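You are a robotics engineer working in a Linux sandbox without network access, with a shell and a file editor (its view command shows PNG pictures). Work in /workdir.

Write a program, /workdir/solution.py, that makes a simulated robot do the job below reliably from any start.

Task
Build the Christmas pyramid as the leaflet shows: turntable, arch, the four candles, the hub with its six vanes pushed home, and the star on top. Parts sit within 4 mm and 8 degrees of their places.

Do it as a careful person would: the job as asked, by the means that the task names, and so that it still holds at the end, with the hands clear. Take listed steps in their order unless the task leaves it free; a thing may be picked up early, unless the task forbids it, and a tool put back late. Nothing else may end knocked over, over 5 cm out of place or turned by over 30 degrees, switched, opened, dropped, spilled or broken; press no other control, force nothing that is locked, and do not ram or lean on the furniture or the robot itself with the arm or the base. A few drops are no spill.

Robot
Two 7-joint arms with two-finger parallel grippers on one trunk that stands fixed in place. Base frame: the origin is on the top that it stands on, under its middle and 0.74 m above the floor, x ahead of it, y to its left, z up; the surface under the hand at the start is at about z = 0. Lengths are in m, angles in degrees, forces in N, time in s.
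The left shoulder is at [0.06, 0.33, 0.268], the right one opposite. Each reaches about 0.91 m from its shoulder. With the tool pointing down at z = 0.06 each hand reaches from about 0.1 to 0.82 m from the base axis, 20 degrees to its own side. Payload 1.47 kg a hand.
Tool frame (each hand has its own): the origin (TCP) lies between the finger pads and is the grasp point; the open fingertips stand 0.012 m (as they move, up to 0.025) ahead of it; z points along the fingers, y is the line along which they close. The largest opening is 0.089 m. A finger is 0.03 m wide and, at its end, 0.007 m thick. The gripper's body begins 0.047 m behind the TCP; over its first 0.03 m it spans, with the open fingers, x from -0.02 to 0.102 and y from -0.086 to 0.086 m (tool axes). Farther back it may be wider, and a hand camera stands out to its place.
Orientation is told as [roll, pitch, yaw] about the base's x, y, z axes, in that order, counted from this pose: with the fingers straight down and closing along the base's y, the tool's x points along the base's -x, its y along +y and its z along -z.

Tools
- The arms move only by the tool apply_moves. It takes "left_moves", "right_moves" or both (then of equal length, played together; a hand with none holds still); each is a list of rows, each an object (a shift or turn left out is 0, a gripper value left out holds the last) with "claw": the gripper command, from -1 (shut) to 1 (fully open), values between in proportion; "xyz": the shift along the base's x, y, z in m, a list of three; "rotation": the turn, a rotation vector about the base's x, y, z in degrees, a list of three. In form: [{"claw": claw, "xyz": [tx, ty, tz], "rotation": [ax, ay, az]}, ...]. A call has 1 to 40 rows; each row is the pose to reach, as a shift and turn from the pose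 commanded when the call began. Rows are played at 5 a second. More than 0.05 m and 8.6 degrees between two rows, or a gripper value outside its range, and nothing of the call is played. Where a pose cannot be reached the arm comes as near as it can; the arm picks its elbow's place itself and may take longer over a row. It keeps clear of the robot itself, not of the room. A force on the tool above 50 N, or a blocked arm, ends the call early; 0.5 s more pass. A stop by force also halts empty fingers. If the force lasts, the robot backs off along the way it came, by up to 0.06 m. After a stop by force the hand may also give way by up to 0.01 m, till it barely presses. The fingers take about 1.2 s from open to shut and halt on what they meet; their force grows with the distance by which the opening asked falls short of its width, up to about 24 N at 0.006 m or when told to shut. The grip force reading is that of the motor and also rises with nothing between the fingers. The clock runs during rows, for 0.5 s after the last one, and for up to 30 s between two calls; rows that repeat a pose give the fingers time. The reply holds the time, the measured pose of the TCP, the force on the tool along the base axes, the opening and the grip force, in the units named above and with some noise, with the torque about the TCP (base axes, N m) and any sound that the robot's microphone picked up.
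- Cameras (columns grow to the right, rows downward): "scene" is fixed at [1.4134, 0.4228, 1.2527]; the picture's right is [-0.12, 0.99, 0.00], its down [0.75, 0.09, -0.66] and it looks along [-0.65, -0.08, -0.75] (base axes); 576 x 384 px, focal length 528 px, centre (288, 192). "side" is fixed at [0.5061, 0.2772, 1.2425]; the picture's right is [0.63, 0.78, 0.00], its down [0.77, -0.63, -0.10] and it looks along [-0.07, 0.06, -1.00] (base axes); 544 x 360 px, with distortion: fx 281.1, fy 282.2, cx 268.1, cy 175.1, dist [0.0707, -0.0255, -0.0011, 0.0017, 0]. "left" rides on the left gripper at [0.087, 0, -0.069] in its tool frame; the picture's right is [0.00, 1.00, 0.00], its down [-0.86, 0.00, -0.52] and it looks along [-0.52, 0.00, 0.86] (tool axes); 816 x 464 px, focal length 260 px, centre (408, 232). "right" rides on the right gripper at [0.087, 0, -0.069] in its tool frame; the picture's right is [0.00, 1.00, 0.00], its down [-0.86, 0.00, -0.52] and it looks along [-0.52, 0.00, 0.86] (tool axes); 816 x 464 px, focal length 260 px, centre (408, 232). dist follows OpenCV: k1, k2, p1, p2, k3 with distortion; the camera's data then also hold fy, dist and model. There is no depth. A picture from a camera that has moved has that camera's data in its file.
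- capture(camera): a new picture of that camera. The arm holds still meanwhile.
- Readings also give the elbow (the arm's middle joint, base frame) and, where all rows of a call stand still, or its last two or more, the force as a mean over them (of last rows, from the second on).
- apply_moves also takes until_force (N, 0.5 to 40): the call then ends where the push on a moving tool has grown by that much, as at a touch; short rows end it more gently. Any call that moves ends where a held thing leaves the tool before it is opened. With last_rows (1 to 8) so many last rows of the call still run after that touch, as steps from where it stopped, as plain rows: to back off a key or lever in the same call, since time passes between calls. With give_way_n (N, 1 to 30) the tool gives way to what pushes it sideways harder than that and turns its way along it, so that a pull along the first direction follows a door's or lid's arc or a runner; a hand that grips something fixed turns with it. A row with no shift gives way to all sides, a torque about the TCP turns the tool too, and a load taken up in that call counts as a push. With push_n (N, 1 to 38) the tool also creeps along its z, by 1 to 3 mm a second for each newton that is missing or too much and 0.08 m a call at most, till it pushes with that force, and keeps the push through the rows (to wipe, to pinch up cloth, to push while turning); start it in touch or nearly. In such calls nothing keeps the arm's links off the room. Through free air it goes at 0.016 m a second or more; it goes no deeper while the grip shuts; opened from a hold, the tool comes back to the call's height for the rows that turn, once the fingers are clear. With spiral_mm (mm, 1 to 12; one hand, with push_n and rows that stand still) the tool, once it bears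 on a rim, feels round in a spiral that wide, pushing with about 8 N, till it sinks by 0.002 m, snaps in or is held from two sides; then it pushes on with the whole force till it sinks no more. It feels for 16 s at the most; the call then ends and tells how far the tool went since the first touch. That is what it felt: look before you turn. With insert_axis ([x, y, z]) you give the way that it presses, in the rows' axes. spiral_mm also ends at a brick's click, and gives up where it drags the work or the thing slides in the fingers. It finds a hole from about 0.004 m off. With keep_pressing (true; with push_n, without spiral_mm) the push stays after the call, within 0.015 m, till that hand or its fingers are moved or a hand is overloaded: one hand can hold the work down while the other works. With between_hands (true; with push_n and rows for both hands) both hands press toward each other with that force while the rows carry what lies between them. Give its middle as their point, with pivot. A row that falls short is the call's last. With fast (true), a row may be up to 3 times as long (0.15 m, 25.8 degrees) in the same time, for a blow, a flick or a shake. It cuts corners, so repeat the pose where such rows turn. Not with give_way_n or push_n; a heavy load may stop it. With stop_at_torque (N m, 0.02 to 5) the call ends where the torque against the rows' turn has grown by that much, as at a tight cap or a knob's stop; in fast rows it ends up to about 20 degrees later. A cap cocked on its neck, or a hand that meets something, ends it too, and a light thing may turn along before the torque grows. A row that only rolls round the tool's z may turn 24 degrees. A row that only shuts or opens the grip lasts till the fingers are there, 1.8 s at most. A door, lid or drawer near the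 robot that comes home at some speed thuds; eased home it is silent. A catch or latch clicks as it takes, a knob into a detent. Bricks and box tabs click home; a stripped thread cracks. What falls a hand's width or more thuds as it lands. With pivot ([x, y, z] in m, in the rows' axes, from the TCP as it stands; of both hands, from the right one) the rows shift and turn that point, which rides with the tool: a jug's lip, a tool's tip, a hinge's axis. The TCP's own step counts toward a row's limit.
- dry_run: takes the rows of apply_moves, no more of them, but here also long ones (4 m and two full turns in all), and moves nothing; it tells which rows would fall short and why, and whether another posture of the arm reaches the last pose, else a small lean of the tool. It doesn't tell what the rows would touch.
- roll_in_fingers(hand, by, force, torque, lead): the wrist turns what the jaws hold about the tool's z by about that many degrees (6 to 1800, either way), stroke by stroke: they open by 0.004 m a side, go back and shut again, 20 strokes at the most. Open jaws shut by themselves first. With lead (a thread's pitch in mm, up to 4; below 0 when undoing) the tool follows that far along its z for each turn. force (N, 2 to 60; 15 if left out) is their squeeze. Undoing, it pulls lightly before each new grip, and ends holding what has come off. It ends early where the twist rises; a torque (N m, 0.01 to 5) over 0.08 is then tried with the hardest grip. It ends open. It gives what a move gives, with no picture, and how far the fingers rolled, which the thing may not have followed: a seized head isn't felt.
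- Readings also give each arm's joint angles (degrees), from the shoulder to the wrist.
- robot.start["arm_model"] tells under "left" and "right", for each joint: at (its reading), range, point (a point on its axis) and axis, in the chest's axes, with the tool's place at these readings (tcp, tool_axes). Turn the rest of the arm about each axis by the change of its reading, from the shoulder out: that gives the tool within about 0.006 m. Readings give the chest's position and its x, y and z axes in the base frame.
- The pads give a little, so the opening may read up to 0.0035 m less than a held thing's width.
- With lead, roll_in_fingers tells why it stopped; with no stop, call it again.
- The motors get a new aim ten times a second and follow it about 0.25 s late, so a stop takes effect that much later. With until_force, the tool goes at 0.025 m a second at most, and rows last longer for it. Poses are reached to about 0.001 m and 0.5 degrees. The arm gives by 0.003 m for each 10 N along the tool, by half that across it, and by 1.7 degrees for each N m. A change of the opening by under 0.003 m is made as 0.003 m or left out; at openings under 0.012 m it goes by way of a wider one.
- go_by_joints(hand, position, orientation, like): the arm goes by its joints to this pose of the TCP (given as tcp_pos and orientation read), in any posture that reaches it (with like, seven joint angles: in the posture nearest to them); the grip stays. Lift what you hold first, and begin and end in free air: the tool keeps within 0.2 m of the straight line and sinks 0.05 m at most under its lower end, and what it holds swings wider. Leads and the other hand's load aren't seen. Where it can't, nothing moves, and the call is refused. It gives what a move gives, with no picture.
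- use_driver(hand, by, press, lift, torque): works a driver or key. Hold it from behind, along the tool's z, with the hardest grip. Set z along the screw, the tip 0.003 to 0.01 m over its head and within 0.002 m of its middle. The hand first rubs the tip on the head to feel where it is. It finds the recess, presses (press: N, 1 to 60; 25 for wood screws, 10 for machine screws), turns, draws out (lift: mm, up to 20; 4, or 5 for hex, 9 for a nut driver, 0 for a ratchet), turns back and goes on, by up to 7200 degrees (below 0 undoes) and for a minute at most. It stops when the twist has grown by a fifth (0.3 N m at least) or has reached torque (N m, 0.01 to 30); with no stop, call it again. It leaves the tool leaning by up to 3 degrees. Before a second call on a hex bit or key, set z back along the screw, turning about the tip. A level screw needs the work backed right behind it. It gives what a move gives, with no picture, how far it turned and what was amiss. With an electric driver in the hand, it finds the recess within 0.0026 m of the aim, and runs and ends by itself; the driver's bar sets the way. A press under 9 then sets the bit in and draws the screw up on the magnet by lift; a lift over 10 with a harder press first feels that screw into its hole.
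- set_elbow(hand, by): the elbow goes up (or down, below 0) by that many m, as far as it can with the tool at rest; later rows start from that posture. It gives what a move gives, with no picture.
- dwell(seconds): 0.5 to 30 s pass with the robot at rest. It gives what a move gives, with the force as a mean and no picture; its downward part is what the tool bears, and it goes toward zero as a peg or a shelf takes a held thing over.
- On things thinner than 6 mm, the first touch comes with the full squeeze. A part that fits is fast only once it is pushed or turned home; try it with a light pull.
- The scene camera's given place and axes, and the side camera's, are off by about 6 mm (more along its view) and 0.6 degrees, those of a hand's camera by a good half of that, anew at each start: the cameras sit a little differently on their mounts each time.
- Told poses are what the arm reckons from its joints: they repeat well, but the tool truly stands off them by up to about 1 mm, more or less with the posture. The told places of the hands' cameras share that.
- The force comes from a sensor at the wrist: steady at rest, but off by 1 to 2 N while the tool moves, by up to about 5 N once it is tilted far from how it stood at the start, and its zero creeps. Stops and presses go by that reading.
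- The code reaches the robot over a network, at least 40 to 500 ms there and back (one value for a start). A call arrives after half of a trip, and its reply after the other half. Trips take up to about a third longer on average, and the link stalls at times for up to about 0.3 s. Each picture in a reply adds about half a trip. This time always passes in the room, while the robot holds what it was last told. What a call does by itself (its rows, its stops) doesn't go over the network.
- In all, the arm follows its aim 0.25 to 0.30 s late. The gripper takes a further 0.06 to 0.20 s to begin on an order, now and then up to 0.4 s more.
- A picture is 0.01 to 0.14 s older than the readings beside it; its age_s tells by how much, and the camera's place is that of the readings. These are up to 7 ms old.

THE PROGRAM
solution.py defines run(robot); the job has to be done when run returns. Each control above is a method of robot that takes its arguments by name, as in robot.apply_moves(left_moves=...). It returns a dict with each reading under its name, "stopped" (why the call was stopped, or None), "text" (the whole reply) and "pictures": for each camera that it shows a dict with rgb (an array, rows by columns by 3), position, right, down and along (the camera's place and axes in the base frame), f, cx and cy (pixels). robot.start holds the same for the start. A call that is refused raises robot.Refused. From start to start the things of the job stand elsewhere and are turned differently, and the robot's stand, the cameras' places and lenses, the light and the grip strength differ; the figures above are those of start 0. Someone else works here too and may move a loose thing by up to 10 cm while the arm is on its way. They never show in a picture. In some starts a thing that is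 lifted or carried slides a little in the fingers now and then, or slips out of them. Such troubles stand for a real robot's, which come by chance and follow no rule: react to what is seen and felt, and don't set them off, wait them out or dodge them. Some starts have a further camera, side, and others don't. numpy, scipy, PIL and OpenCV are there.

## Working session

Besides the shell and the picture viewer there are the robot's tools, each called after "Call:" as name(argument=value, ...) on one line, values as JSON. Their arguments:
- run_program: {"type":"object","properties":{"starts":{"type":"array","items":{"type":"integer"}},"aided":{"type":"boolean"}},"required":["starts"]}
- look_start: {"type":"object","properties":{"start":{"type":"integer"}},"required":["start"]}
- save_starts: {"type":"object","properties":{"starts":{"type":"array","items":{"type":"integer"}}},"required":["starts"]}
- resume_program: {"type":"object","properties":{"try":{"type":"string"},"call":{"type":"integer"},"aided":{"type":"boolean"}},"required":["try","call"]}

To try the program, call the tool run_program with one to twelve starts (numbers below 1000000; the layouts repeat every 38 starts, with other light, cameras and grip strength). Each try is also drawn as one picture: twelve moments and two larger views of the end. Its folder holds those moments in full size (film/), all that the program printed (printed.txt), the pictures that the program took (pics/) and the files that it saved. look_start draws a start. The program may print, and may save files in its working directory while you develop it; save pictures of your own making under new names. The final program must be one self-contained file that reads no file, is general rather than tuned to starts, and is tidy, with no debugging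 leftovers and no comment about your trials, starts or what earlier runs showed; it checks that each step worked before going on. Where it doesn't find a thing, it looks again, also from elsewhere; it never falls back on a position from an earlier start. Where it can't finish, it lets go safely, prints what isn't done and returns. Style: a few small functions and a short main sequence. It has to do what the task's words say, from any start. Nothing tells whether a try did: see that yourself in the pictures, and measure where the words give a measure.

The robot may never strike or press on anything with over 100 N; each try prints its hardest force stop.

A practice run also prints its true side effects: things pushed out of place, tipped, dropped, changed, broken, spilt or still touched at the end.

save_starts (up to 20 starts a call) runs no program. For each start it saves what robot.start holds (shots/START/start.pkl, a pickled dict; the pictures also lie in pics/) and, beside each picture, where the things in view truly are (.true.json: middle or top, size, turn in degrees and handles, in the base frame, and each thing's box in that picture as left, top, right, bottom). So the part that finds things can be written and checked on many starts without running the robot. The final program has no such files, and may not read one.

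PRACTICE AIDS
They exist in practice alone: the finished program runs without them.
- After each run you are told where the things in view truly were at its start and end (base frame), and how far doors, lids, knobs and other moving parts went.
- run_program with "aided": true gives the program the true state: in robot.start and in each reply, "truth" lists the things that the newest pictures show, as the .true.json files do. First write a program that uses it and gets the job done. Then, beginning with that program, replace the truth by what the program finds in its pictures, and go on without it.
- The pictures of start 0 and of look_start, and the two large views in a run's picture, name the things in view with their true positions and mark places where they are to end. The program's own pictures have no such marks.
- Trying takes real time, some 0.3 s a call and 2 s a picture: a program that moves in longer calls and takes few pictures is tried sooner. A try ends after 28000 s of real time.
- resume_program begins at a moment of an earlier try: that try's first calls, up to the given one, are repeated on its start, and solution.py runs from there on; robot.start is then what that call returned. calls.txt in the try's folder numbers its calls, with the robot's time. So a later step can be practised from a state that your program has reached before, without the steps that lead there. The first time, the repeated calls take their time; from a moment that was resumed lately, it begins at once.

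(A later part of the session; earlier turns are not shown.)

```bash
cd /workdir && cat src/1*.py src/2*.py
```

```text
"""Builds the Christmas pyramid from the parts on the table, as the leaflet shows.

Every thing is a small solid model. It is found by its colour in the pictures of the hand cameras
and then fitted to their edges; the same models keep the arms clear. Lengths are in mm, angles in
degrees, and a pose is a 4 x 4 matrix.
"""
import contextlib
import copy
import functools
import itertools
from collections import Counter, namedtuple

import cv2
import numpy as np
from numpy.linalg import inv, norm
from scipy.ndimage import binary_opening, maximum_filter
from scipy.sparse.csgraph import dijkstra
from scipy.spatial import ConvexHull
from scipy.spatial.distance import cdist
from scipy.spatial.transform import Rotation


class Hopeless(Exception):
    """The job can't be finished."""


class Trouble(Exception):
    """A step did not work."""


class NoWay(Trouble):
    """An arm can't get somewhere."""


class Missing(Trouble):
    """A thing has to be looked for again."""

    def __init__(self, thing, why="is not where it was"):
        super().__init__(f"the {NAMES[thing.shape]} {why}")
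        self.thing = thing


# ---------------------------------------------------------------- geometry

RANDOM = np.random.default_rng(0)
AROUND = Rotation.random(120, RANDOM).apply((0, 0, 1))


def pose(at=(0, 0, 0), turn=(0, 0, 0)):
    T = np.tile(np.eye(4), (*np.shape(at)[:-1], 1, 1))
    T[..., :3, :3], T[..., :3, 3] = Rotation.from_rotvec(turn, degrees=True).as_matrix(), at
    return T


def pose_of_axes(at, axes):
    return pose(at, Rotation.from_matrix(np.transpose(axes)).as_rotvec(degrees=True))


def shift(x=0, y=0, z=0):
    return pose((x, y, z))


def turn(x=0, y=0, z=0):
    return pose(turn=(x, y, z))


def turn_of(T):
    return Rotation.from_matrix(T[..., :3, :3]).as_rotvec(degrees=True)


def bearing_of(v):
    return np.degrees(np.arctan2(v[1], v[0]))


def yaw_of(T):
    return bearing_of(T[:, 0])


def tilt_of(T):
    return np.degrees(np.arccos(np.clip(T[2, 2], -1, 1)))


def level(T):
    """The pose set upright, if it leans only a little."""
    return shift(*T[:3, 3]) @ turn(z=yaw_of(T)) if tilt_of(T) < 10 else T


def apply(T, points):
    return np.asarray(points) @ np.swapaxes(T[..., :3, :3], -1, -2) + T[..., None, :3, 3]


def unit(v):
    return v / np.maximum(norm(v, axis=-1, keepdims=True), 1e-9)


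def one_per_cell(places, size):
    """The indices of the first place in each cell of a grid."""
    return np.unique(places // size, axis=0, return_index=True)[1]


class Frame:
    """A pose within a parent frame. With a shape it is a thing that is seen and kept clear of."""

    def __init__(self, local=np.eye(4), parent=None, shape=None):
        self.local, self.parent, self.shape = local, parent, shape

    @property
    def pose(self):
        return self.parent.pose @ self.local if self.parent else self.local

    @property
    def chain(self):
        """This frame and those that carry it."""
        return [self, *(self.parent.chain if self.parent else ())]

    @property
    def stack(self):
        """This thing and the things that it stands on."""
        return [frame for frame in self.chain if frame.shape]

    @property
    def holder(self):
        """The thing that this frame is fixed to, if any."""
        return next((frame for frame in self.chain[1:] if frame.shape), None)

    def rides_on(self, frame):
        return frame in self.chain

    def attach(self, parent):
        self.local, self.parent = inv(parent.pose) @ self.pose, parent

    def hides(self, eye, points):
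        back = inv(self.pose)
        return self.shape.hides(apply(back, [eye])[0], apply(back, points))


class Shape:
    """Convex solids, each a stack of corner loops, and marks: (loop, normal) drawn on their faces."""

    def __init__(self, solids, marks=()):
        self.solids = [np.asarray(loops, float) for loops in solids]
        edges, planes = zip(*map(self.edges_and_planes, self.solids))
        self.planes = np.vstack(planes)
        self.first = np.cumsum([0] + [len(p) for p in planes[:-1]])
        corners = np.vstack([loops.reshape(-1, 3) for loops in self.solids])
        self.centre = (corners.min(0) + corners.max(0)) / 2
        self.radius = norm(corners - self.centre, axis=1).max()
        edges = np.vstack(edges)
        middle, seam = edges[:, :2].mean(1), False
        for face, across in ((edges[:, 2], edges[:, 3]), (edges[:, 3], edges[:, 2])):
            under, over = (self.distance(middle + 0.6 * across + k * face) for k in (-0.6, 0.6))
            seam = seam | ((under < 0) & (over > 0))
        drawn = [np.stack([loop, np.roll(loop, -1, 0), loop * 0 + n, loop * 0 + n], 1) for loop, n in marks]
        self.start, self.end, self.face1, self.face2 = np.vstack([edges[~seam], *drawn]).transpose(1, 0, 2)
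        self.sharp = (self.face1 * self.face2).sum(1) < 0.6
        self.sharp[(~seam).sum():] = True
        self.points = np.linspace(self.start, self.end, 13).reshape(-1, 3)

    @staticmethod
    def edges_and_planes(loops):
        """Edges as (start, end, normal, normal) and bounding planes as (normal, offset)."""
        after = np.roll(loops, -1, 1)
        sides = unit(np.cross(after[:-1] - loops[1:], after[1:] - loops[:-1]))
        caps = unit(np.cross(loops, after).sum(1))[[0, -1], None].repeat(loops.shape[1], 1)
        faces, on = np.vstack([caps[:1], sides, caps[1:]]), np.vstack([loops[:1], loops])
        faces *= np.sign(((on - loops.mean((0, 1))) * faces).sum(2))[..., None]
        around = np.stack([loops, after, faces[:-1], faces[1:]], 2)
        along = np.stack([loops[:-1], loops[1:], faces[1:-1], np.roll(faces[1:-1], 1, 1)], 2)
        normals = np.vstack([faces.reshape(-1, 3), np.eye(3), -np.eye(3)])
        planes = np.c_[normals, (loops @ normals.T).max((0, 1))]
        return np.vstack([around, along]).reshape(-1, 4, 3), np.unique(planes.round(5), axis=0)

    def distance(self, points):
        """A lower bound of each point's distance from the shape, below zero inside it."""
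        return np.maximum.reduceat(points @ self.planes[:, :3].T - self.planes[:, 3], self.first, 1).min(1)

    def contour(self, eye, project, spacing):
        """Points on the edges that face the eye, evenly spaced in the projection, and the edges' directions."""
        front1, front2 = (((eye - self.start) * normal).sum(1) > 0 for normal in (self.face1, self.face2))
        shown = (front1 != front2) | (front1 & self.sharp)
        end, back = self.end[shown], (self.start - self.end)[shown]
        length = norm(project(end + back) - project(end), axis=1).clip(1e-6, 600)
        marks = np.arange(spacing / 2, length.sum(), spacing)
        k = np.searchsorted(length.cumsum(), marks)
        points = end[k] + back[k] * ((length.cumsum()[k] - marks) / length[k])[:, None]
        seen = ~self.hides(eye, points)
        return points[seen], unit(back[k])[seen]

    def contours(self):
        """Equally many contour points, and their directions, as seen from each side AROUND."""
        found = [np.array(self.contour(self.centre + 400 * side, lambda p: np.cross(p, side), 2)) for side in AROUND]
        return np.stack([each[:, np.linspace(0, each.shape[1] - 1, 32, dtype=int)] for each in found], 1)

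    def inner(self):
        """Some points within the shape."""
        points = self.centre + self.radius * RANDOM.uniform(-1, 1, (20000, 3))
        return points[self.distance(points) < -1][:16]

    def hides(self, eye, points):
        """Which of the points have the shape between them and the eye."""
        rays = points - eye
        hidden = norm(np.cross(unit(rays), self.centre - eye), axis=1) < self.radius
        rate = rays[hidden] @ self.planes[:, :3].T + 1e-9
        cut = (self.planes[:, 3] - 0.2 - self.planes[:, :3] @ eye) / rate
        enters = np.maximum.reduceat(np.where(rate < 0, cut, 0), self.first, 1).clip(0)
        leaves = np.minimum.reduceat(np.where(rate > 0, cut, 1), self.first, 1).clip(None, 1)
        hidden[hidden] = (enters < leaves).any(1)
        return hidden


def ring(r, z, x=0, y=0, n=24):
    a = (np.arange(n) + 0.5) * 2 * np.pi / n
    return np.c_[x + r * np.cos(a), y + r * np.sin(a), np.full(n, z)]


def oblong(w, d, z, x=0, y=0):
    return np.array([(x + i * w / 2, y + j * d / 2, z) for i, j in ((1, 1), (-1, 1), (-1, -1), (1, -1))])


def lathe(profile, x=0, y=0, n=24):
    return np.array([ring(r, z, x, y, n) for r, z in profile])


def box(w, d, z0, z1, x=0, y=0):
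    return np.array([oblong(w, d, z, x, y) for z in (z0, z1)])


def slab(w, d, corner=6):
    """A board with rounded corners."""
    loops = lathe([(corner, 0), (corner, 12)], n=16)
    return loops + np.sign(loops) * (w / 2 - corner, d / 2 - corner, 0)


def plate(outline, thickness, y=0):
    """An outline in the x-z plane, given a thickness."""
    return np.array([[(x, y + side * thickness / 2, z) for x, z in outline] for side in (-1, 1)])


def mirrored(half):
    return half + [(-x, z) for x, z in reversed(half)]


# ---------------------------------------------------------------- the things, each with its foot at z = 0

UP = (0, 0, 1)
SIDES = (-1, 1)
CUPS = [(57.3 * i, 57.3 * j) for i in SIDES for j in SIDES]
COLLARS = (-63, -21, 21, 63)
HOUSINGS = [(x, 25 * j) for j in SIDES for x in (-60, 0, 60)]
SLOTS = [turn(z=a) @ shift(28, 0, 14) @ turn(x=35) @ turn(y=90) @ turn(z=-90) for a in range(0, 360, 60)]
TREES = [(31 * np.cos(a), 31 * np.sin(a)) for a in np.radians((90, 210, 330))]
BOUGHS = ([(12.4, 33), (4.7, 48)], [(9.9, 48), (3.4, 65)], [(6.9, 65), (0.3, 82)])
STAR_RAY = [(0, 0), (5.3, 7.3), (0, 21), (-5.3, 7.3)]

BASE = Shape(
    [lathe([(99.8, 1), (99.8, 12.4), (95.8, 20)], n=64), lathe([(9, 20), (9, 38)]),
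     *(box(20.4, 22.2, 20, 38, 64 * i) for i in SIDES), *(lathe([(10.85, 20), (10.85, 34)], *c) for c in CUPS)],
    [(ring(3.3, 38), UP), *((oblong(12.8, 14.8, 38, 64 * i), UP) for i in SIDES),
     *((ring(7.5, 34, *c), UP) for c in CUPS)])
TURNTABLE = Shape(
    [lathe([(46, 20), (46, 26)], n=48), lathe([(6.9, 26), (6.9, 128), (3.5, 136)]), lathe([(3, 0), (3, 20)], n=12),
     lathe([(3, 136), (3, 191.5), (1.2, 196)], n=12), *(lathe(b, *t, n=16) for t in TREES for b in BOUGHS)])
TURNTABLE.inner = Shape(TURNTABLE.solids[:2]).inner  # only the disc and the column are wood
ARCH = Shape(
    [box(32, 14, 150, 164),
     *(plate([(58 * i, 0), (70 * i, 0), (70 * i, 106), (58 * i, 100.5)], 14) for i in SIDES),
     *(plate([(58 * i, 100.5), (70 * i, 106), (16 * i, 164), (16 * i, 150)], 14) for i in SIDES)],
    [(ring(3.55, 164), UP)])
CANDLE = Shape([lathe([(7, 0), (7, 66), (1.3, 74.5)])])
HUB = Shape(
    [lathe([(32.33, 0), (32.33, 26)], n=6), lathe([(2.9, 26), (2.9, 38)], n=12)],
    [(apply(slot, oblong(12.6, 3.6, 0)), slot[:3, 2]) for slot in SLOTS])
VANE = Shape([plate(mirrored([(6, 18), (21, 73.5), (14, 86)]), 3), box(12, 3, 0, 18)])
STAR = Shape(
    [lathe([(7.8, 0), (7.8, 13.5), (2, 22)]),
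     *(apply(shift(z=30) @ turn(y=a), plate(STAR_RAY, 4)) for a in range(0, 360, 72))])
BOARD = Shape(
    [slab(180, 130), lathe([(8, 12), (8, 30)], 0, -35), *(box(20.4, 22.2, 12, 30, 64 * i, 45) for i in SIDES)])
BLOCK = Shape([slab(170, 55), *(lathe([(11, 12), (11, 24)], x) for x in COLLARS)])
RACK = Shape([slab(190, 95, 8), *(box(20, 11, 12, 24, *h) for h in HOUSINGS)])
LEAFLET = Shape([[oblong(420, 3, 0, 0, -95), oblong(420, 3, 266, 0, 52)], box(420, 192, 0, 2)])
TRUNK = Shape(
    [lathe([(53, 0), (53, 55)], n=12), box(170, 64, 55, 110, -43), lathe([(24, 110), (24, 900)], -25, n=12),
     *(lathe([(r, 0), (r, top)], 60, 330 * i, n=12) for i in SIDES for r, top in ((80, 130), (66, 300)))])
WALLS = np.array([(0.707, -0.707, 0, 386), (0.707, 0.707, 0, 480), (1, 0, 0, 210)])  # normal and offset

# The things that stand on the table: the turn after which each looks the same, and its colour at some heights.
LOOKS = {
    BASE: (180, {16: "wood"}), LEAFLET: (360, {1: "white"}), RACK: (180, {10: "wood"}), BLOCK: (180, {10: "wood"}),
    BOARD: (360, {10: "wood"}), TURNTABLE: (120, {24: "wood", 36: "fir", 52: "fir"}), HUB: (60, {8: "red", 22: "red"}),
    STAR: (180, {4: "wood", 12: "wood", 30: "wood"})}
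RED = (CANDLE, HUB)
NAMES = {BASE: "base", TURNTABLE: "turntable", ARCH: "arch", CANDLE: "candle", HUB: "hub", VANE: "vane", STAR: "star",
         BOARD: "parts board", BLOCK: "candle block", RACK: "vane rack", LEAFLET: "leaflet"}

# What holds the other parts at first, and the seats of all parts in the leaflet's order.
HOMES = {ARCH: (BOARD, [shift(0, 45, 12)]), CANDLE: (BLOCK, [shift(x, 0, 12) for x in COLLARS]),
         VANE: (RACK, [shift(*housing, 12) for housing in HOUSINGS])}
SEATS = {TURNTABLE: (BASE, [shift(z=22)]), ARCH: (BASE, [shift(z=20)]), CANDLE: (BASE, [shift(*c, 20) for c in CUPS]),
         HUB: (TURNTABLE, [shift(z=176)]), VANE: (HUB, [slot @ shift(z=-15) for slot in SLOTS]),
         STAR: (HUB, [shift(z=26)])}

# How a part is handled: the turn between equal seatings, how deep it goes into its seat and with
# what push (N), and its grips. The first is the usual one; the others also take it where it lies.
Kind = namedtuple("Kind", "seat_turn depth push grips")
Grip = namedtuple("Grip", "at width opening yaws")
FACES, EDGES, ANY = (0, 180), (90, 270), range(0, 360, 30)
KINDS = {
    TURNTABLE: Kind(30, 16, 3, [Grip((0, 0, 165), 6, 45, ANY), Grip((0, 0, 110), 14, 40, ANY)]),
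    ARCH: Kind(180, 48, 5, [Grip((0, 0, 158), 14, 45, FACES), *(Grip((64 * i, 0, 80), 12, 28, EDGES) for i in SIDES)]),
    CANDLE: Kind(30, 14, 5, [Grip((0, 0, 55), 14, 36, ANY), Grip((0, 0, 45), 14, 26, ANY)]),
    HUB: Kind(30, 20, 3, [Grip((0, 0, 17), 56, 76, ANY[1::2]), Grip((0, 0, 15), 64, 80, ANY[::2])]),
    VANE: Kind(180, 15, 8, [Grip((0, 0, 68), 3, 25, FACES), Grip((0, 0, 72), 42, 52, EDGES),
                            Grip((0, 0, 4), 12, 19, EDGES)]),
    STAR: Kind(60, 12, 3, [Grip((0, 0, 44.5), 4, 30, FACES), Grip((0, 0, 36), 40, 52, EDGES)])}
```

```bash
cd /workdir && cat src/3*.py
```

```text
# ---------------------------------------------------------------- sight

DOWN = turn(y=180)
CAMERA = shift(86.8, 0, -69.8) @ turn(y=-31.13) @ turn(z=90)
TABLE_HUE = (-0.28, 0, -0.23)
LEVELS, LOW = (0, 12, 20), 50  # a fallen part lies flat at one of the levels, or askew on what is low


def looking(target, distance, heading, dip):
    """The tool pose whose camera sees the target from that distance, heading and dip."""
    camera = shift(*target) @ turn(z=heading) @ turn(y=90 + dip) @ turn(z=90) @ shift(z=-distance)
    return camera @ inv(CAMERA)


class View:
    """One picture of a hand camera, and the parts of the robot that stood in its way."""

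    def __init__(self, picture, mount=CAMERA, gains=1, robot_parts=()):
        told = pose_of_axes(np.multiply(picture["position"], 1000), [picture[k] for k in ("right", "down", "along")])
        self.picture, self.tool, self.mount = picture, told @ inv(CAMERA), mount
        self.camera = Frame(self.tool @ mount)
        self.robot_parts = [Frame(part.pose, shape=part.shape) for part in robot_parts]
        self.f, self.centre = picture["f"], np.array([picture["cx"], picture["cy"]]) - 0.5
        self.rgb = np.float32(np.asarray(picture["rgb"]) / 255 * gains).clip(0, 1)
        self.size = np.array(self.rgb.shape[1::-1])
        self.lab = cv2.cvtColor(self.rgb, cv2.COLOR_RGB2Lab)
        slope = cv2.Sobel(self.lab, -1, 1, 0) / 8 + 1j * cv2.Sobel(self.lab, -1, 0, 1) / 8
        grain = (slope ** 2).sum(2)
        grain /= np.abs(grain) + 6
        self.set_grain(np.dstack([grain.real, grain.imag]).astype(np.float32))

    def set_grain(self, grain):
        """The grain is the direction of the edge at each pixel, as a vector at twice its angle."""
        self.grain, self.soft_grain = grain, cv2.GaussianBlur(grain, (0, 0), 1.2)

    def project(self, points):
        local = apply(inv(self.camera.pose), points)
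        return self.f * local[..., :2] / np.maximum(local[..., 2:], 1) + self.centre


def sample(image, pixels):
    pixels = np.asarray(pixels, np.float32).clip(-9, 9999)
    return cv2.remap(image, pixels[..., 0], pixels[..., 1], cv2.INTER_LINEAR)


def pixels_and_normals(view, T, points, directions):
    pixels = view.project(apply(T, points))
    return pixels, unit(view.project(apply(T, points + directions)) - pixels)[..., ::-1] * (1, -1)


def outline(view, thing, scene):
    """Points on the thing's visible edges, in its own frame, and the edges' normals in the picture."""
    T, eye = thing.pose, view.camera.pose[:3, 3]
    points, directions = thing.shape.contour(apply(inv(T), [eye])[0], lambda p: view.project(apply(T, p)), 2.5)
    pixels, normals = pixels_and_normals(view, T, points, directions)
    seen = ((pixels > 4) & (pixels < view.size - 5)).all(1)
    for other in [*scene, *view.robot_parts]:
        seen[seen] = other is thing or ~other.hides(eye, apply(T, points[seen]))
    return points[seen], normals[seen]


def outlines(views, things, scene):
    found = [(view, thing, *outline(view, thing, scene)) for view in views for thing in things]
    return [item for item in found if len(item[2]) > 3]


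def agreement(grain, pixels, normals):
    """How clearly the picture has an edge of the expected direction at each pixel, from -1 to 1."""
    x, y, found = normals[..., 0], normals[..., 1], sample(grain, pixels)
    return found[..., 0] * (x * x - y * y) + found[..., 1] * 2 * x * y


def evidence(views, things, scene):
    """The agreement of the pictures with each visible point of the things' outlines."""
    return np.hstack([0, *(agreement(view.grain, view.project(apply(thing.pose, points))[None], normals)[0]
                           for view, thing, points, normals in outlines(views, things, scene))])


def support(views, things, scene):
    """How well the pictures bear out the things' poses; small if too little of them is in view."""
    scores = evidence(views, things, scene)
    return scores.sum() / max(25, len(scores))


def scan(views, things, scene, frame, spans, step=1.5):
    """Moves the frame to the best of a grid of poses: spans gives x, y, z and the turns about them."""
    edges = outlines(views, things, scene)
    if not edges:
        return 0
    T = frame.pose
    lever = max(norm(apply(inv(T) @ thing.pose, points), axis=1).mean() for _, thing, points, _ in edges)
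    steps = [step] * 3 + [np.degrees(step / lever)] * 3
    grid = np.array(list(itertools.product(*(np.linspace(-s, s, 2 * int(np.ceil(s / d)) + 1)
                                             for s, d in zip(spans, steps)))))
    moves, score = pose(grid[:, :3], grid[:, 3:]), 0
    for view, thing, points, normals in edges:
        every = 1 + len(points) // 120
        moved = T @ (inv(moves) if frame is view.camera else moves) @ inv(T) @ thing.pose
        pixels = view.project(apply(moved, points[::every]))
        score = score + every * agreement(view.soft_grain, pixels, normals[::every]).sum(1)
    frame.local = frame.local @ moves[np.argmax(score)]
    return score.max() / max(25, sum(len(edge[2]) for edge in edges))


def nearest_edges(view, pixels, normals, reach):
    """The distance along each normal to the picture's nearest clear edge, and a weight for it."""
    steps = np.arange(-reach - 1.5, reach + 1.51, 0.5)
    lines = pixels[:, None] + steps[:, None] * normals[:, None]
    profile = sum(sample(view.lab, lines + k * normals[:, None, ::-1] * (1, -1)) for k in (-1, 0, 1)) / 3
    slope = norm(profile[:, 4:] + profile[:, 3:-1] - profile[:, 1:-3] - profile[:, :-4], axis=2) / 3
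    before, peak, after, steps = slope[:, :-2], slope[:, 1:-1], slope[:, 2:], steps[3:-3]
    merit = ((peak >= before) & (peak > after)) * np.sqrt(peak) * np.exp(-(steps / reach) ** 2)
    best = np.arange(len(pixels)), merit.argmax(1)
    offset = steps[best[1]] + (before - after)[best] / 4 / np.minimum((before - 2 * peak + after)[best], -1e-6)
    return offset, (merit[best] > 0) * np.clip((peak[best] - 1) / 4, 0, 1)


def edge_equations(view, thing, points, normals, frames, reach):
    """How the frames' shifts and turns move each outline point across its edge, and how far off it is."""
    world, camera = apply(thing.pose, points), view.camera.pose
    local = apply(inv(camera), world)
    slope = np.c_[normals, -(normals * local[:, :2]).sum(1) / local[:, 2]] * view.f / local[:, 2:] @ camera[:3, :3].T
    columns = []
    for frame in frames:
        T, sign = frame.pose, thing.rides_on(frame) - view.camera.rides_on(frame)
        columns += [sign * slope @ T[:3, :3], sign * np.radians(np.cross(world - T[:3, 3], slope)) @ T[:3, :3]]
    return np.hstack(columns), *nearest_edges(view, view.project(world), normals, reach)


def fit(views, things, scene, freedom, reaches=(4, 3, 2, 1.5, 1.5)):
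    """Fits the things' outlines to the pictures. freedom: {frame: spread of its six coordinates}."""
    spread, total = np.concatenate(list(freedom.values())), 0
    for i, reach in enumerate(reaches):
        if i % 2 == 0:
            edges = outlines(views, things, scene)
        if not edges:
            return
        J, offset, weight = map(np.concatenate, zip(*(edge_equations(*edge, freedom, reach) for edge in edges)))
        J, step = J * spread, np.zeros(len(spread))
        for _ in range(5):
            w = weight / (1 + ((J @ step - offset) / (0.3 * reach)) ** 2)
            step = np.linalg.solve(J.T * w @ J + np.eye(len(spread)), J.T @ (w * offset) - total)
        total = total + step
        for frame, move in zip(freedom, (step * spread).reshape(-1, 6)):
            frame.local = frame.local @ pose(move[:3], move[3:])


def levels(rgb):
    return np.log(cv2.GaussianBlur(rgb, (0, 0), 0.7) + 0.05).transpose(2, 0, 1)


def white_balance(views):
    """The gains that give the table top, the greenest large area in the views, its proper hue."""
    r, g, b = np.hstack([levels(view.rgb) for view in views])
    table = r - g < np.percentile(r - g, 10)
    return np.exp([hue - np.median((level - g)[table]) for hue, level in zip(TABLE_HUE, (r, g, b))])


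def tint(rgb, colour):
    """How surely each pixel has the colour, from 0 to 1."""
    r, g, b = levels(rgb)
    red = r - g - np.maximum(g - b, 0) - 0.2
    lead = {"red": red, "wood": np.min([r - b - 0.25, r - g + 0.06, -red], 0),
            "white": np.min([0.25 - np.abs(r - b), r - g + 0.1, g + 1.4], 0),
            "green": np.minimum(g - r - 0.08, g - b), "fir": np.minimum(g - r - 0.2, g - (r + b) / 2 - 0.35)}[colour]
    return np.clip(lead / 0.08 + 0.5, 0, 1)


def tops_in(view, scene):
    """An image in which each solid of the scene is painted as the height of its top."""
    tops, things = np.full(view.rgb.shape[:2], -9, np.float32), scene + view.robot_parts
    solids = [apply(thing.pose, solid.reshape(-1, 3)) for thing in things for solid in thing.shape.solids]
    for corners in sorted(solids, key=lambda corners: corners[:, 2].max()):
        if corners[:, 2].max() > 0:
            hull = cv2.convexHull(view.project(corners).clip(-9999, 9999).astype(np.int32))
            cv2.fillConvexPoly(tops, hull, corners[:, 2].max())
    return cv2.dilate(tops, np.ones((3, 3)))


def colour_share(views, scene, colour, layer):
    """The share of the views that show the colour at each place of a layer, leaving out what the scene may hide."""
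    total = 0
    for view in views:
        shown = np.float32(tops_in(view, scene) < layer[0, 0, 2] - 1)
        total = total + sample(np.dstack([tint(view.rgb, colour) * shown, shown]), view.project(layer))
    return total[..., 0] / (total[..., 1] + 0.7)


def layers(xs, ys, heights):
    return np.stack(np.meshgrid(heights, xs, ys, indexing="ij"), -1)[..., [1, 2, 0]]


def table_outline(views):
    """The corners of the green table top."""
    places = layers(np.arange(-100, 1000, 8), np.arange(-600, 1100, 8), [0])[0]
    green = colour_share(views, [], "green", places) > 0.5
    return cv2.convexHull(places[binary_opening(green, iterations=2), :2].astype(np.float32))[:, 0]


def inset(table, places):
    """How far each place lies inside the table's outline."""
    inward = unit(np.roll(table, -1, 0) - table)[:, ::-1] * (-1, 1)
    return (np.asarray(places)[..., :2] @ inward.T - (table * inward).sum(1)).min(-1)


def guesses(views, scene, table, shape, rest):
    """Likely places on the table for a shape that rests so: where its colour fills it and ends beside it."""
    period, colours = LOOKS[shape]
    step, heights = np.clip(shape.radius / 30, 2, 6), np.add(list(colours), rest[2, 3])
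    places = layers(*(np.arange(c.min() - shape.radius, c.max() + shape.radius, step) for c in table.T), heights)
    across = step * np.arange(-(shape.radius // step) - 5, shape.radius // step + 6)
    probes = layers(across, across, heights)
    share = np.float32([colour_share(views, scene, colour, layer) for colour, layer in zip(colours.values(), places)])
    stride = int(np.ceil(np.radians(period / 12) * shape.radius / step / 3))
    yaws, scores = np.arange(0, period, period / 12 / stride), []
    for yaw in yaws:
        gap = shape.distance(apply(inv(turn(z=yaw) @ rest), probes.reshape(-1, 3))).reshape(probes.shape[:3]) / step
        inside, beside = (m / m.sum((1, 2), keepdims=True).clip(1) for m in (gap < 0.3, (gap > 1.5) & (gap < 4.5)))
        scores.append(np.mean([cv2.filter2D(layer, -1, kernel, borderType=cv2.BORDER_CONSTANT)
                               for layer, kernel in zip(share, inside - beside)], 0))
    scores = np.array(scores)
    best = scores.max(0) * (inset(table, places[0]) > -shape.radius ** 2 / 500)
    peaks = np.argwhere((best == maximum_filter(best, 9)) & (best > max(0.1, 0.7 * best.max())))
    return [shift(*places[0, i, j, :2]) @ turn(z=yaws[k])
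            for i, j in sorted(peaks, key=lambda peak: -best[tuple(peak)])[:4]
            for k in range(scores[:, i, j].argmax() % stride, len(yaws), stride) if scores[k, i, j] > 0.85 * best[i, j]]


def on_table(view, table):
    """Which pixels look at the table rather than past it."""
    pixels = (np.dstack(np.indices(view.size)).transpose(1, 0, 2) - view.centre) / view.f
    eye, rays = view.camera.pose[:3, 3], np.insert(pixels, 2, 1, 2) @ view.camera.pose[:3, :3].T
    return inset(table, eye - rays * eye[2] / rays[..., 2:]) > 6


def unexplained(view, scene, table, shape):
    """The view without what the scene and the floor account for. Its hints speak for or against the shape's colour."""
    known = np.uint8(tops_in(view, scene) > LOW)
    free = on_table(view, table) & (known == 0)
    alike = tops_in(view, [thing for thing in scene if (thing.shape in RED) == (shape in RED)]) > 0
    for _, thing, points, _ in outlines([view], scene, scene):
        for pixel in view.project(apply(thing.pose, points)).round().astype(int):
            cv2.circle(known, pixel, 2, 1, -1)
    view = copy.copy(view)
    view.set_grain(view.grain * (known == 0)[..., None])
    view.soft_grain *= free[..., None]
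    view.hints = np.float32(free * (np.where(alike, 1.25, 2) * tint(view.rgb, "red" if shape in RED else "wood") - 1))
    return view


def votes(views, points):
    return sum(sample(view.hints, view.project(points)) for view in views)


def likeness(views, shape, poses):
    """How well the shape's colour and edges show at each pose, less a cost for sinking in or hovering."""
    lowest = apply(poses, shape.points[::1 + len(shape.points) // 60])[..., 2].min(1)
    score = 0.5 * votes(views, apply(poses, shape.inner)).mean(1) - 0.05 * np.abs(lowest - lowest.clip(-2, LOW))
    for view in views:
        side = (apply(inv(poses), view.camera.pose[None, :3, 3])[:, 0] @ AROUND.T).argmax(1)
        score += agreement(view.soft_grain, *pixels_and_normals(view, poses, *shape.contours[:, side])).mean(1)
    return score


def distinct(poses, size):
    """The first of the poses in each cell of a grid over places and turns."""
    return poses[np.sort(one_per_cell(np.c_[poses[:, :3, 3], 30 * poses[:, :3, 2], 15 * abs(poses[:, :3, 1])], size))]


def fallen_guesses(views, table, shape):
    """Likely poses of a fallen part: random ones where its colour shows, bred to fit the views ever better."""
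    grid = layers(*(np.arange(c.min(), c.max(), 5) for c in table.T), np.arange(3, 2 * shape.radius + 20, 8))
    odds = np.ravel([votes(views, layer).clip(0) ** 2 + 1e-6 for layer in grid])
    poses = []
    for anchor in shape.inner:
        places = RANDOM.choice(grid.reshape(-1, 3), 30000, p=odds / odds.sum())
        drawn = pose(places, Rotation.random(len(places), RANDOM).as_rotvec(degrees=True)) @ shift(*-anchor)
        poses += list(drawn[votes(views, apply(drawn, shape.inner)).mean(1).argsort()[-2000:]])
    poses, centre = np.array(poses), shift(*shape.centre)
    for spread in np.geomspace(6, 0.7, 16):
        best = distinct(poses[np.argsort(-likeness(views, shape, poses))] @ centre, 10)[:int(300 * spread)]
        moves = 0.4 * spread * RANDOM.standard_t(2, (8 * len(best), 6))
        varied = best.repeat(8, 0) @ pose(moves[:, :3], moves[:, 3:] * 120 / shape.radius)
        poses = np.vstack([best, varied]) @ inv(centre)
    return distinct(best, 16)[:8] @ inv(centre)


def rested(T, shape):
    """The pose with the lowest face of the shape's hull set flat on the table."""
    faces, centre = ConvexHull(apply(T, shape.points)).equations[:, :3], shift(*apply(T, [shape.centre])[0])
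    T = centre @ turn(*np.degrees(np.cross(UP, faces[faces[:, 2].argmin()]))) @ inv(centre) @ T
    return shift(z=-apply(T, shape.points)[:, 2].min()) @ T
```

```bash
cd /workdir && cat src/4*.py
```

```text
# ---------------------------------------------------------------- arms

OPEN = 89
HOME = np.array([0, -30, 0, 118, 0, 92, 0])

# Balls (link, x, y, z, radius) that cover an arm as it stands straight up from its shoulder.
ARM = np.array([
    (0, 0, 45, 0, 58), (1, 0, -65, 0, 58), (1, 0, -55, 90, 55), (1, 0, 0, 160, 54), (2, 0, 0, 235, 50),
    (2, 52, -5, 293, 54), (3, 52, 70, 293, 50), (3, 15, 75, 340, 48), (3, -22, 75, 385, 50), (3, -25, 5, 395, 48),
    (3, -25, 0, 450, 46), (4, -25, 0, 505, 46), (4, -25, 52, 570, 42), (4, -25, 64, 635, 44), (5, -25, -10, 635, 46),
    (5, -101, 0, 635, 46), (5, -101, 0, 700, 46)])
SHOULDER = 3  # so many of the balls are the shoulder
ELBOW_ROOM = 20  # the robot itself keeps about this much more round an arm's links


class Linkage:
    """The kinematics of one arm, for many postures at a time."""

    def __init__(self, start, name):
        model = start["arm_model"][name]
        chest = pose_of_axes(np.multiply(start["chest position"], 1000), start["chest axes"])
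        self.zero, (self.low, self.high) = np.array(model["at"]), np.array(model["range"], float).T
        self.low[1], self.low[3], self.high[5] = -100, 27, 166  # short of lying back, stretching and folding right up
        self.low[6], self.high[6] = -166, 166
        self.points = apply(chest, np.multiply(model["point"], 1000))
        self.axes = unit(np.array(model["axis"]) @ chest[:3, :3].T)
        self.tool = chest @ pose_of_axes(np.multiply(model["tcp"], 1000), model["tool_axes"])
        self.screws = np.zeros((7, 4, 4))
        self.screws[:, :3, :3] = np.cross(np.eye(3), self.axes[:, None])
        self.screws[:, :3, 3] = np.cross(self.points, self.axes)
        self.balls = apply(inv(self.links(np.zeros(7))[0, ARM[:, 0]]), self.points[0] + ARM[:, None, 1:4])

    def links(self, postures):
        """How each posture moves each link."""
        angle = np.radians(np.atleast_2d(postures) - self.zero)[..., None, None]
        T = np.eye(4) + np.sin(angle) * self.screws + (1 - np.cos(angle)) * (self.screws @ self.screws)
        for i in range(1, 7):
            T[:, i] = T[:, i - 1] @ T[:, i]
        return T

    def forward(self, postures):
        return self.links(postures)[:, 6] @ self.tool

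    def inverse(self, goal, postures):
        """Postures near the given ones for the tool pose, and which of them reach it."""
        postures, barred = np.array(postures, float, ndmin=2), False
        for _ in range(30):
            links = self.links(postures)
            tool, joints = links[:, 6] @ self.tool, apply(links, self.points[:, None])[:, :, 0]
            axes = (links[..., :3, :3] @ self.axes[..., None])[..., 0]
            error = np.c_[(goal - tool)[:, :3, 3] / 300, np.radians(turn_of(goal @ inv(tool)))]
            reached = norm(error, axis=1) < 1e-3
            if reached.all():
                break
            J = np.dstack([np.cross(axes, tool[:, None, :3, 3] - joints) / 300, axes]) * np.where(barred, 0.1, 1)
            step = np.degrees(J @ np.linalg.solve(J.mT @ J + 1e-3 * np.eye(6), error[..., None]))[..., 0]
            wanted = postures + step / np.maximum(1, np.abs(step).max(1, keepdims=True) / 30)
            postures = wanted.clip(self.low + 6, self.high - 6)
            barred = (postures != wanted)[..., None]
        return postures, reached

    def seeds(self, goal):
        """Postures from which the inverse finds the different ways to reach the goal."""
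        bearing = bearing_of(goal[:3, 3] - self.points[0]) * self.axes[0, 2]
        return np.array([(bearing - swing, 0, swing, 100, roll, 80, wrist)
                         for swing in (-60, 0, 60) for roll in (-80, 0, 80) for wrist in (-120, 0, 120)])

    def strain(self, postures):
        """A cost for twisted postures, a straight arm and joints near their limits."""
        room = np.minimum(postures - self.low, self.high - postures)
        return 0.5 * np.abs(postures[:, 2]) + 0.2 * np.abs(postures[:, 4]) + 3 * np.maximum(25 - room, 0).sum(1)


def tip_ahead(width):
    """How far the fingertips stand ahead of the TCP at this opening."""
    return np.sqrt(55 ** 2 - (width / 2 - 8.9) ** 2) - 30.1


def fingers_shape(width):
    tip = tip_ahead(width)
    pad = mirrored([(15.3, tip - 37), (15.3, tip - 1.4), (13.9, tip)])
    shape = Shape([*(plate(pad, 6.8, (width / 2 + 3.9) * i) for i in SIDES),
                   *(box(18, 5.6, tip - 37, tip - 10, 0, (width / 2 + 10.1) * i) for i in SIDES)])
    shape.sharp[:] = False
    return shape


def gripper_shape(width):
    """The knuckles and the housing, a little oversized."""
    tip = tip_ahead(width)
    knuckles = [[oblong(36, 20, tip - 24, 0, (width / 2 + 10) * i), oblong(36, 50, -60, 0, (width / 4 + 35) * i)]
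                for i in SIDES]
    return Shape([*knuckles, [oblong(58, 102, -47), oblong(76, 102, -70), oblong(76, 102, -200)]])


def gripper_balls(width):
    """Balls (x, y, z, radius) that cover the gripper and its camera."""
    tip, half = tip_ahead(width), width / 2
    side = [*((x, half + 3.5, tip - 5, 5) for x in (-10.5, 0, 10.5)),
            *((x, half + 4.5, tip - z, 7) for x in (-8, 8) for z in (16, 29)), (0, half + 9, tip - 19, 9),
            (0, half + 9, tip - 38, 15), (0, half / 2 + 30, -38, 19), (0, half / 2 + 36, -60, 24),
            (0, 22, -75, 31), (0, 16, -100, 38), (0, 10, -130, 40)]
    middle = [(-38, 0, -100, 22), (-38, 0, -125, 22), (86, 0, -70, 24), (74, 0, -105, 14), (56, 0, -132, 16)]
    return np.array(middle + [(x, y * i, z, r) for x, y, z, r in side for i in SIDES])


def crowding(gaps):
    """A cost for the gaps between a posture's balls and their surroundings."""
    return (np.maximum(25 - gaps, 0) ** 2 / 50 + 100 * np.maximum(3 - gaps, 0)).sum(-1)


class Hand:
    """One arm with its gripper and camera."""

    def __init__(self, cell, name, parking):
        self.cell, self.name, self.linkage = cell, name, Linkage(cell.robot.start, name)
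        self.parked = np.r_[parking, HOME[1:]]
        self.mount, self.gains, self.opening, self.shunned = CAMERA, 1, OPEN, []
        self.held = self.origin = self.anchored = None
        self.tool = Frame()
        self.grip, self.fingers, self.housing = (Frame(parent=self.tool) for _ in range(3))
        self.read(cell.robot.start)

    def read(self, reply):
        reading = lambda key: np.array(reply[f"{self.name}_{key}"])
        orientation = Rotation.from_euler("xyz", reading("orientation"), degrees=True).as_rotvec(degrees=True)
        self.tool.local = pose(reading("tcp_pos") * 1000, orientation) @ DOWN
        self.posture, self.width = reading("joint angles"), np.clip(reading("width") * 1000, 0, OPEN)
        self.load = -reading("force")[2]
        self.fingers.shape, self.housing.shape = fingers_shape(self.width - 2), gripper_shape(self.width)
        return reply

    @property
    def other(self):
        return next(hand for hand in self.cell.hands if hand is not self)

    @property
    def waiting(self):
        """The posture in which this arm waits while the other one works."""
        return self.posture if self.anchored else self.parked

    def look(self):
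        picture = self.cell.robot.capture(camera=self.name)["pictures"][self.name]
        grippers = [part for hand in self.cell.hands for part in (hand.fingers, hand.housing)]
        view = View(picture, self.mount, self.gains, grippers)
        self.tool.local = view.tool
        return view

    def calibrate(self, views):
        """Finds the camera's colour cast, and how it sits, from the open fingers: they stay dark in all views."""
        view = View({**views[0].picture, "rgb": np.max([view.picture["rgb"] for view in views], 0)})
        fingers = [Frame(view.tool, shape=fingers_shape(self.width))]
        scan([view], fingers, [], view.camera, (12, 12, 24, 0, 0, 0), 1.2)
        fit([view], fingers, [], {view.camera: (5, 5, 5, 0.15, 0.15, 0.15)}, (2, 1.5, 1.5))
        self.mount, self.gains = inv(view.tool) @ view.camera.pose, white_balance(views)
        return [View(view.picture, self.mount, self.gains, view.robot_parts) for view in views]

    def balls(self, postures, width=None):
        """Centres and radii of balls that cover the arm, the gripper and what it holds."""
        links = self.linkage.links(postures)
        carried = gripper_balls(self.width if width is None else width)
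        if self.held and width is None:
            points = apply(inv(self.tool.pose) @ self.held.pose, self.held.shape.points)
            points = points[one_per_cell(points, 12)]
            carried = np.vstack([carried, np.c_[points, np.full(len(points), 4)]])
        arm = apply(links[:, ARM[:, 0]], self.linkage.balls)[:, :, 0]
        return np.hstack([arm, apply(links[:, 6] @ self.linkage.tool, carried[:, :3])]), np.r_[ARM[:, 4], carried[:, 3]]

    def gaps(self, postures, width=None, beside=None):
        """The distance from each ball of each posture to the nearest thing, the room or the other arm."""
        centres, radii = self.balls(postures, width)
        others, other_radii = self.other.balls(self.other.posture if beside is None else beside)
        wider = lambda radii: radii + ELBOW_ROOM * (np.arange(len(radii)) < len(ARM))
        points = centres[:, SHOULDER:].reshape(-1, 3)
        to_arm = np.min([(cdist(points, each) - wider(other_radii)).min(1) for each in others], 0)
        return np.minimum(self.cell.distance(points, self.tool).reshape(len(centres), -1) - radii[SHOULDER:],
                          to_arm.reshape(len(centres), -1) - wider(radii)[SHOULDER:])

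    def plan(self, poses, margin=0, **options):
        """The cost and the posture in which to begin a straight run through the poses."""
        postures, reached = self.linkage.inverse(poses[0], [self.posture, *self.linkage.seeds(poses[0])])
        if not reached.any():
            return np.inf, None
        first = postures = postures[reached]
        cost = 0.1 * np.abs(first - self.posture).max(1) + 60 * (poses[0][2, 0] < -0.5)
        cost += sum(200 * (np.abs(first - posture)[:, :6].max(1) < 12) for posture in self.shunned)
        for goal in poses:
            postures, reached = self.linkage.inverse(goal, postures)
            gaps = self.gaps(postures, **options)
            effort = (crowding(gaps) + self.linkage.strain(postures)) / len(poses)
            cost += np.where(reached & (gaps.min(1) > margin), effort, np.inf)
        return cost.min(), first[cost.argmin()]

    def leg_cost(self, start, end):
        """A cost for the straight way in joint space: best clear of all things, with a load low and over the table."""
        postures = np.linspace(start, end, 3 + int(np.abs(end - start).max() / 3))
        gaps, tool = self.gaps(postures), self.linkage.forward(postures)[:, :3, 3]
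        centres, radii = self.balls(postures)
        low = (centres[..., 2] - radii < self.cell.unknown_height)[1:, SHOULDER:]
        blind = (norm(np.diff(centres[:, SHOULDER:, :2], axis=0), axis=2) * low).max(1).sum()
        sag = min(tool[0, 2], tool[-1, 2]) - tool[:, 2].min()
        swing = norm(tool - np.linspace(tool[0], tool[-1], len(tool)), axis=1).max()
        barred = (gaps < np.minimum(gaps[0], gaps[-1]).clip(None, 4) - 2).any() or sag > 40 or swing > 170
        exposed = self.held and max(0, tool[:, 2].max() - 400) + 5 * max(0, 50 - inset(self.cell.table, tool).min())
        return np.inf if barred else 3 * crowding(gaps - 5).sum() + 30 * blind + (exposed or 0)

    def route(self, goal, refused):
        """Postures that lead from the present one to the goal, over the top of the things, if any do."""
        stops = [self.posture, goal]
        for posture in stops[:2]:
            tool = self.linkage.forward(posture)[0]
            for raised in (shift(z=70) @ tool, shift(z=150) @ tool, shift(z=260) @ tool, tool @ shift(z=-70)):
                stops += [p for p, reached in zip(*self.linkage.inverse(raised, posture)) if reached]
        for share in (0, 0.5, 1):
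            between = (1 - share) * self.posture + share * goal
            folded = np.r_[between[0] + between[2], HOME[1:6], between[6]]
            stops += [folded, (between + folded) / 2]
        detours = np.tile(stops, (3, 1)) + np.random.default_rng(0).normal(0, 20, (3 * len(stops), 7))
        detours = detours.clip(self.linkage.low + 10, self.linkage.high - 10)
        detours = detours[self.gaps(detours).min(1) > 25]
        stops, tolls = [*stops, *detours], [40] * len(stops) + [150] * len(detours)
        cost, checked = cdist(stops, stops, "chebyshev") + tolls, set()
        while True:
            total, previous = dijkstra(cost, indices=0, return_predecessors=True)
            if np.isinf(total[1]):
                return []
            path = [1]
            while path[0] != 0:
                path.insert(0, previous[path[0]])
            legs = set(zip(path, path[1:])) - checked
            if not legs:
                return [stops[i] for i in path[1:]]
            for i, j in legs:
                barred = any(np.abs(np.r_[stops[i], stops[j]] - leg).max() < 8 for leg in refused)
                cost[i, j] += np.inf if barred else self.leg_cost(stops[i], stops[j])
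            checked |= legs

    def leg(self, posture, halvings=2):
        """Goes straight by the joints to the posture, in halves if the robot won't do it in one."""
        tool = self.linkage.forward(posture)[0]
        orientation = Rotation.from_matrix((tool @ DOWN)[:3, :3]).as_euler("xyz", degrees=True)
        try:
            if self.command("go_by_joints", hand=self.name, position=list(tool[:3, 3] / 1000),
                            orientation=list(orientation), like=list(posture)):
                raise NoWay(f"the {self.name} arm was stopped on its way")
        except self.cell.robot.Refused:
            if not halvings:
                raise
            for stop in ((self.posture + posture) / 2, posture):
                self.leg(stop, halvings - 1)

    def travel(self, goal):
        """Goes to the posture, keeping clear of everything. If it can't, that posture is shunned."""
        refused = []
        while len(refused) < 4 and (postures := self.route(goal, refused)):
            try:
                for posture in postures:
                    self.leg(posture)
                return
            except self.cell.robot.Refused:
                refused.append(np.r_[self.posture, posture])
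        self.shunned.append(goal)
        raise NoWay(f"the {self.name} arm finds no way")

    def go(self, *poses, **options):
        """Travels to the first pose, in a posture that suits the others too."""
        cost, posture = self.plan(poses, **options)
        if np.isinf(cost):
            raise NoWay(f"the {self.name} hand can't get there")
        self.travel(posture)

    def park(self):
        """Folds the arm away over its own side of the table, unless it steadies the work."""
        if not self.anchored and np.abs(self.posture - self.parked)[:6].max() > 8:
            self.travel(np.r_[self.parked[:6], np.clip(self.posture[6], -120, 120)])

    def command(self, tool, **arguments):
        reply = getattr(self.cell.robot, tool)(**arguments)
        for hand in self.cell.hands:
            hand.read(reply)
        for hand in self.cell.hands:
            if hand.held and (hand.width < 1 or f"({hand.name} hand): the held thing left" in str(reply["stopped"])):
                part, hand.held, hand.anchored = hand.held, None, None
                raise Missing(part, "slipped out of the fingers")
        return reply["stopped"]

    def move(self, goal, step=5, force=5, pressing=False):
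        """Brings the held part, or else the tool, straight to the goal, by so many mm a row.

        It presses with that force all the way, or else stops on meeting it and tells so.
        Turns too small for the arm to follow are left out.
        """
        now = (self.held or self.tool).pose
        way, turning, pivot = (goal - now)[:3, 3], turn_of(goal @ inv(now)), (now - self.tool.pose)[:3, 3]
        turning *= norm(turning) > 0.8
        count = int(min(38, max(norm(way) / step, norm(turning) / 6))) + 1
        rows = [{"xyz": list(way * i / count / 1000), "rotation": list(turning * i / count)}
                for i in [*range(1, count + 1), count]]
        arguments = {f"{self.name}_moves": rows, "push_n" if pressing else "until_force": force}
        return self.command("apply_moves", pivot=list(pivot / 1000), **arguments)

    def jaws(self, width):
        if abs(width - self.width) > 1:
            self.command("apply_moves", **{f"{self.name}_moves": [{"claw": 2 * width / OPEN - 1}]})
```

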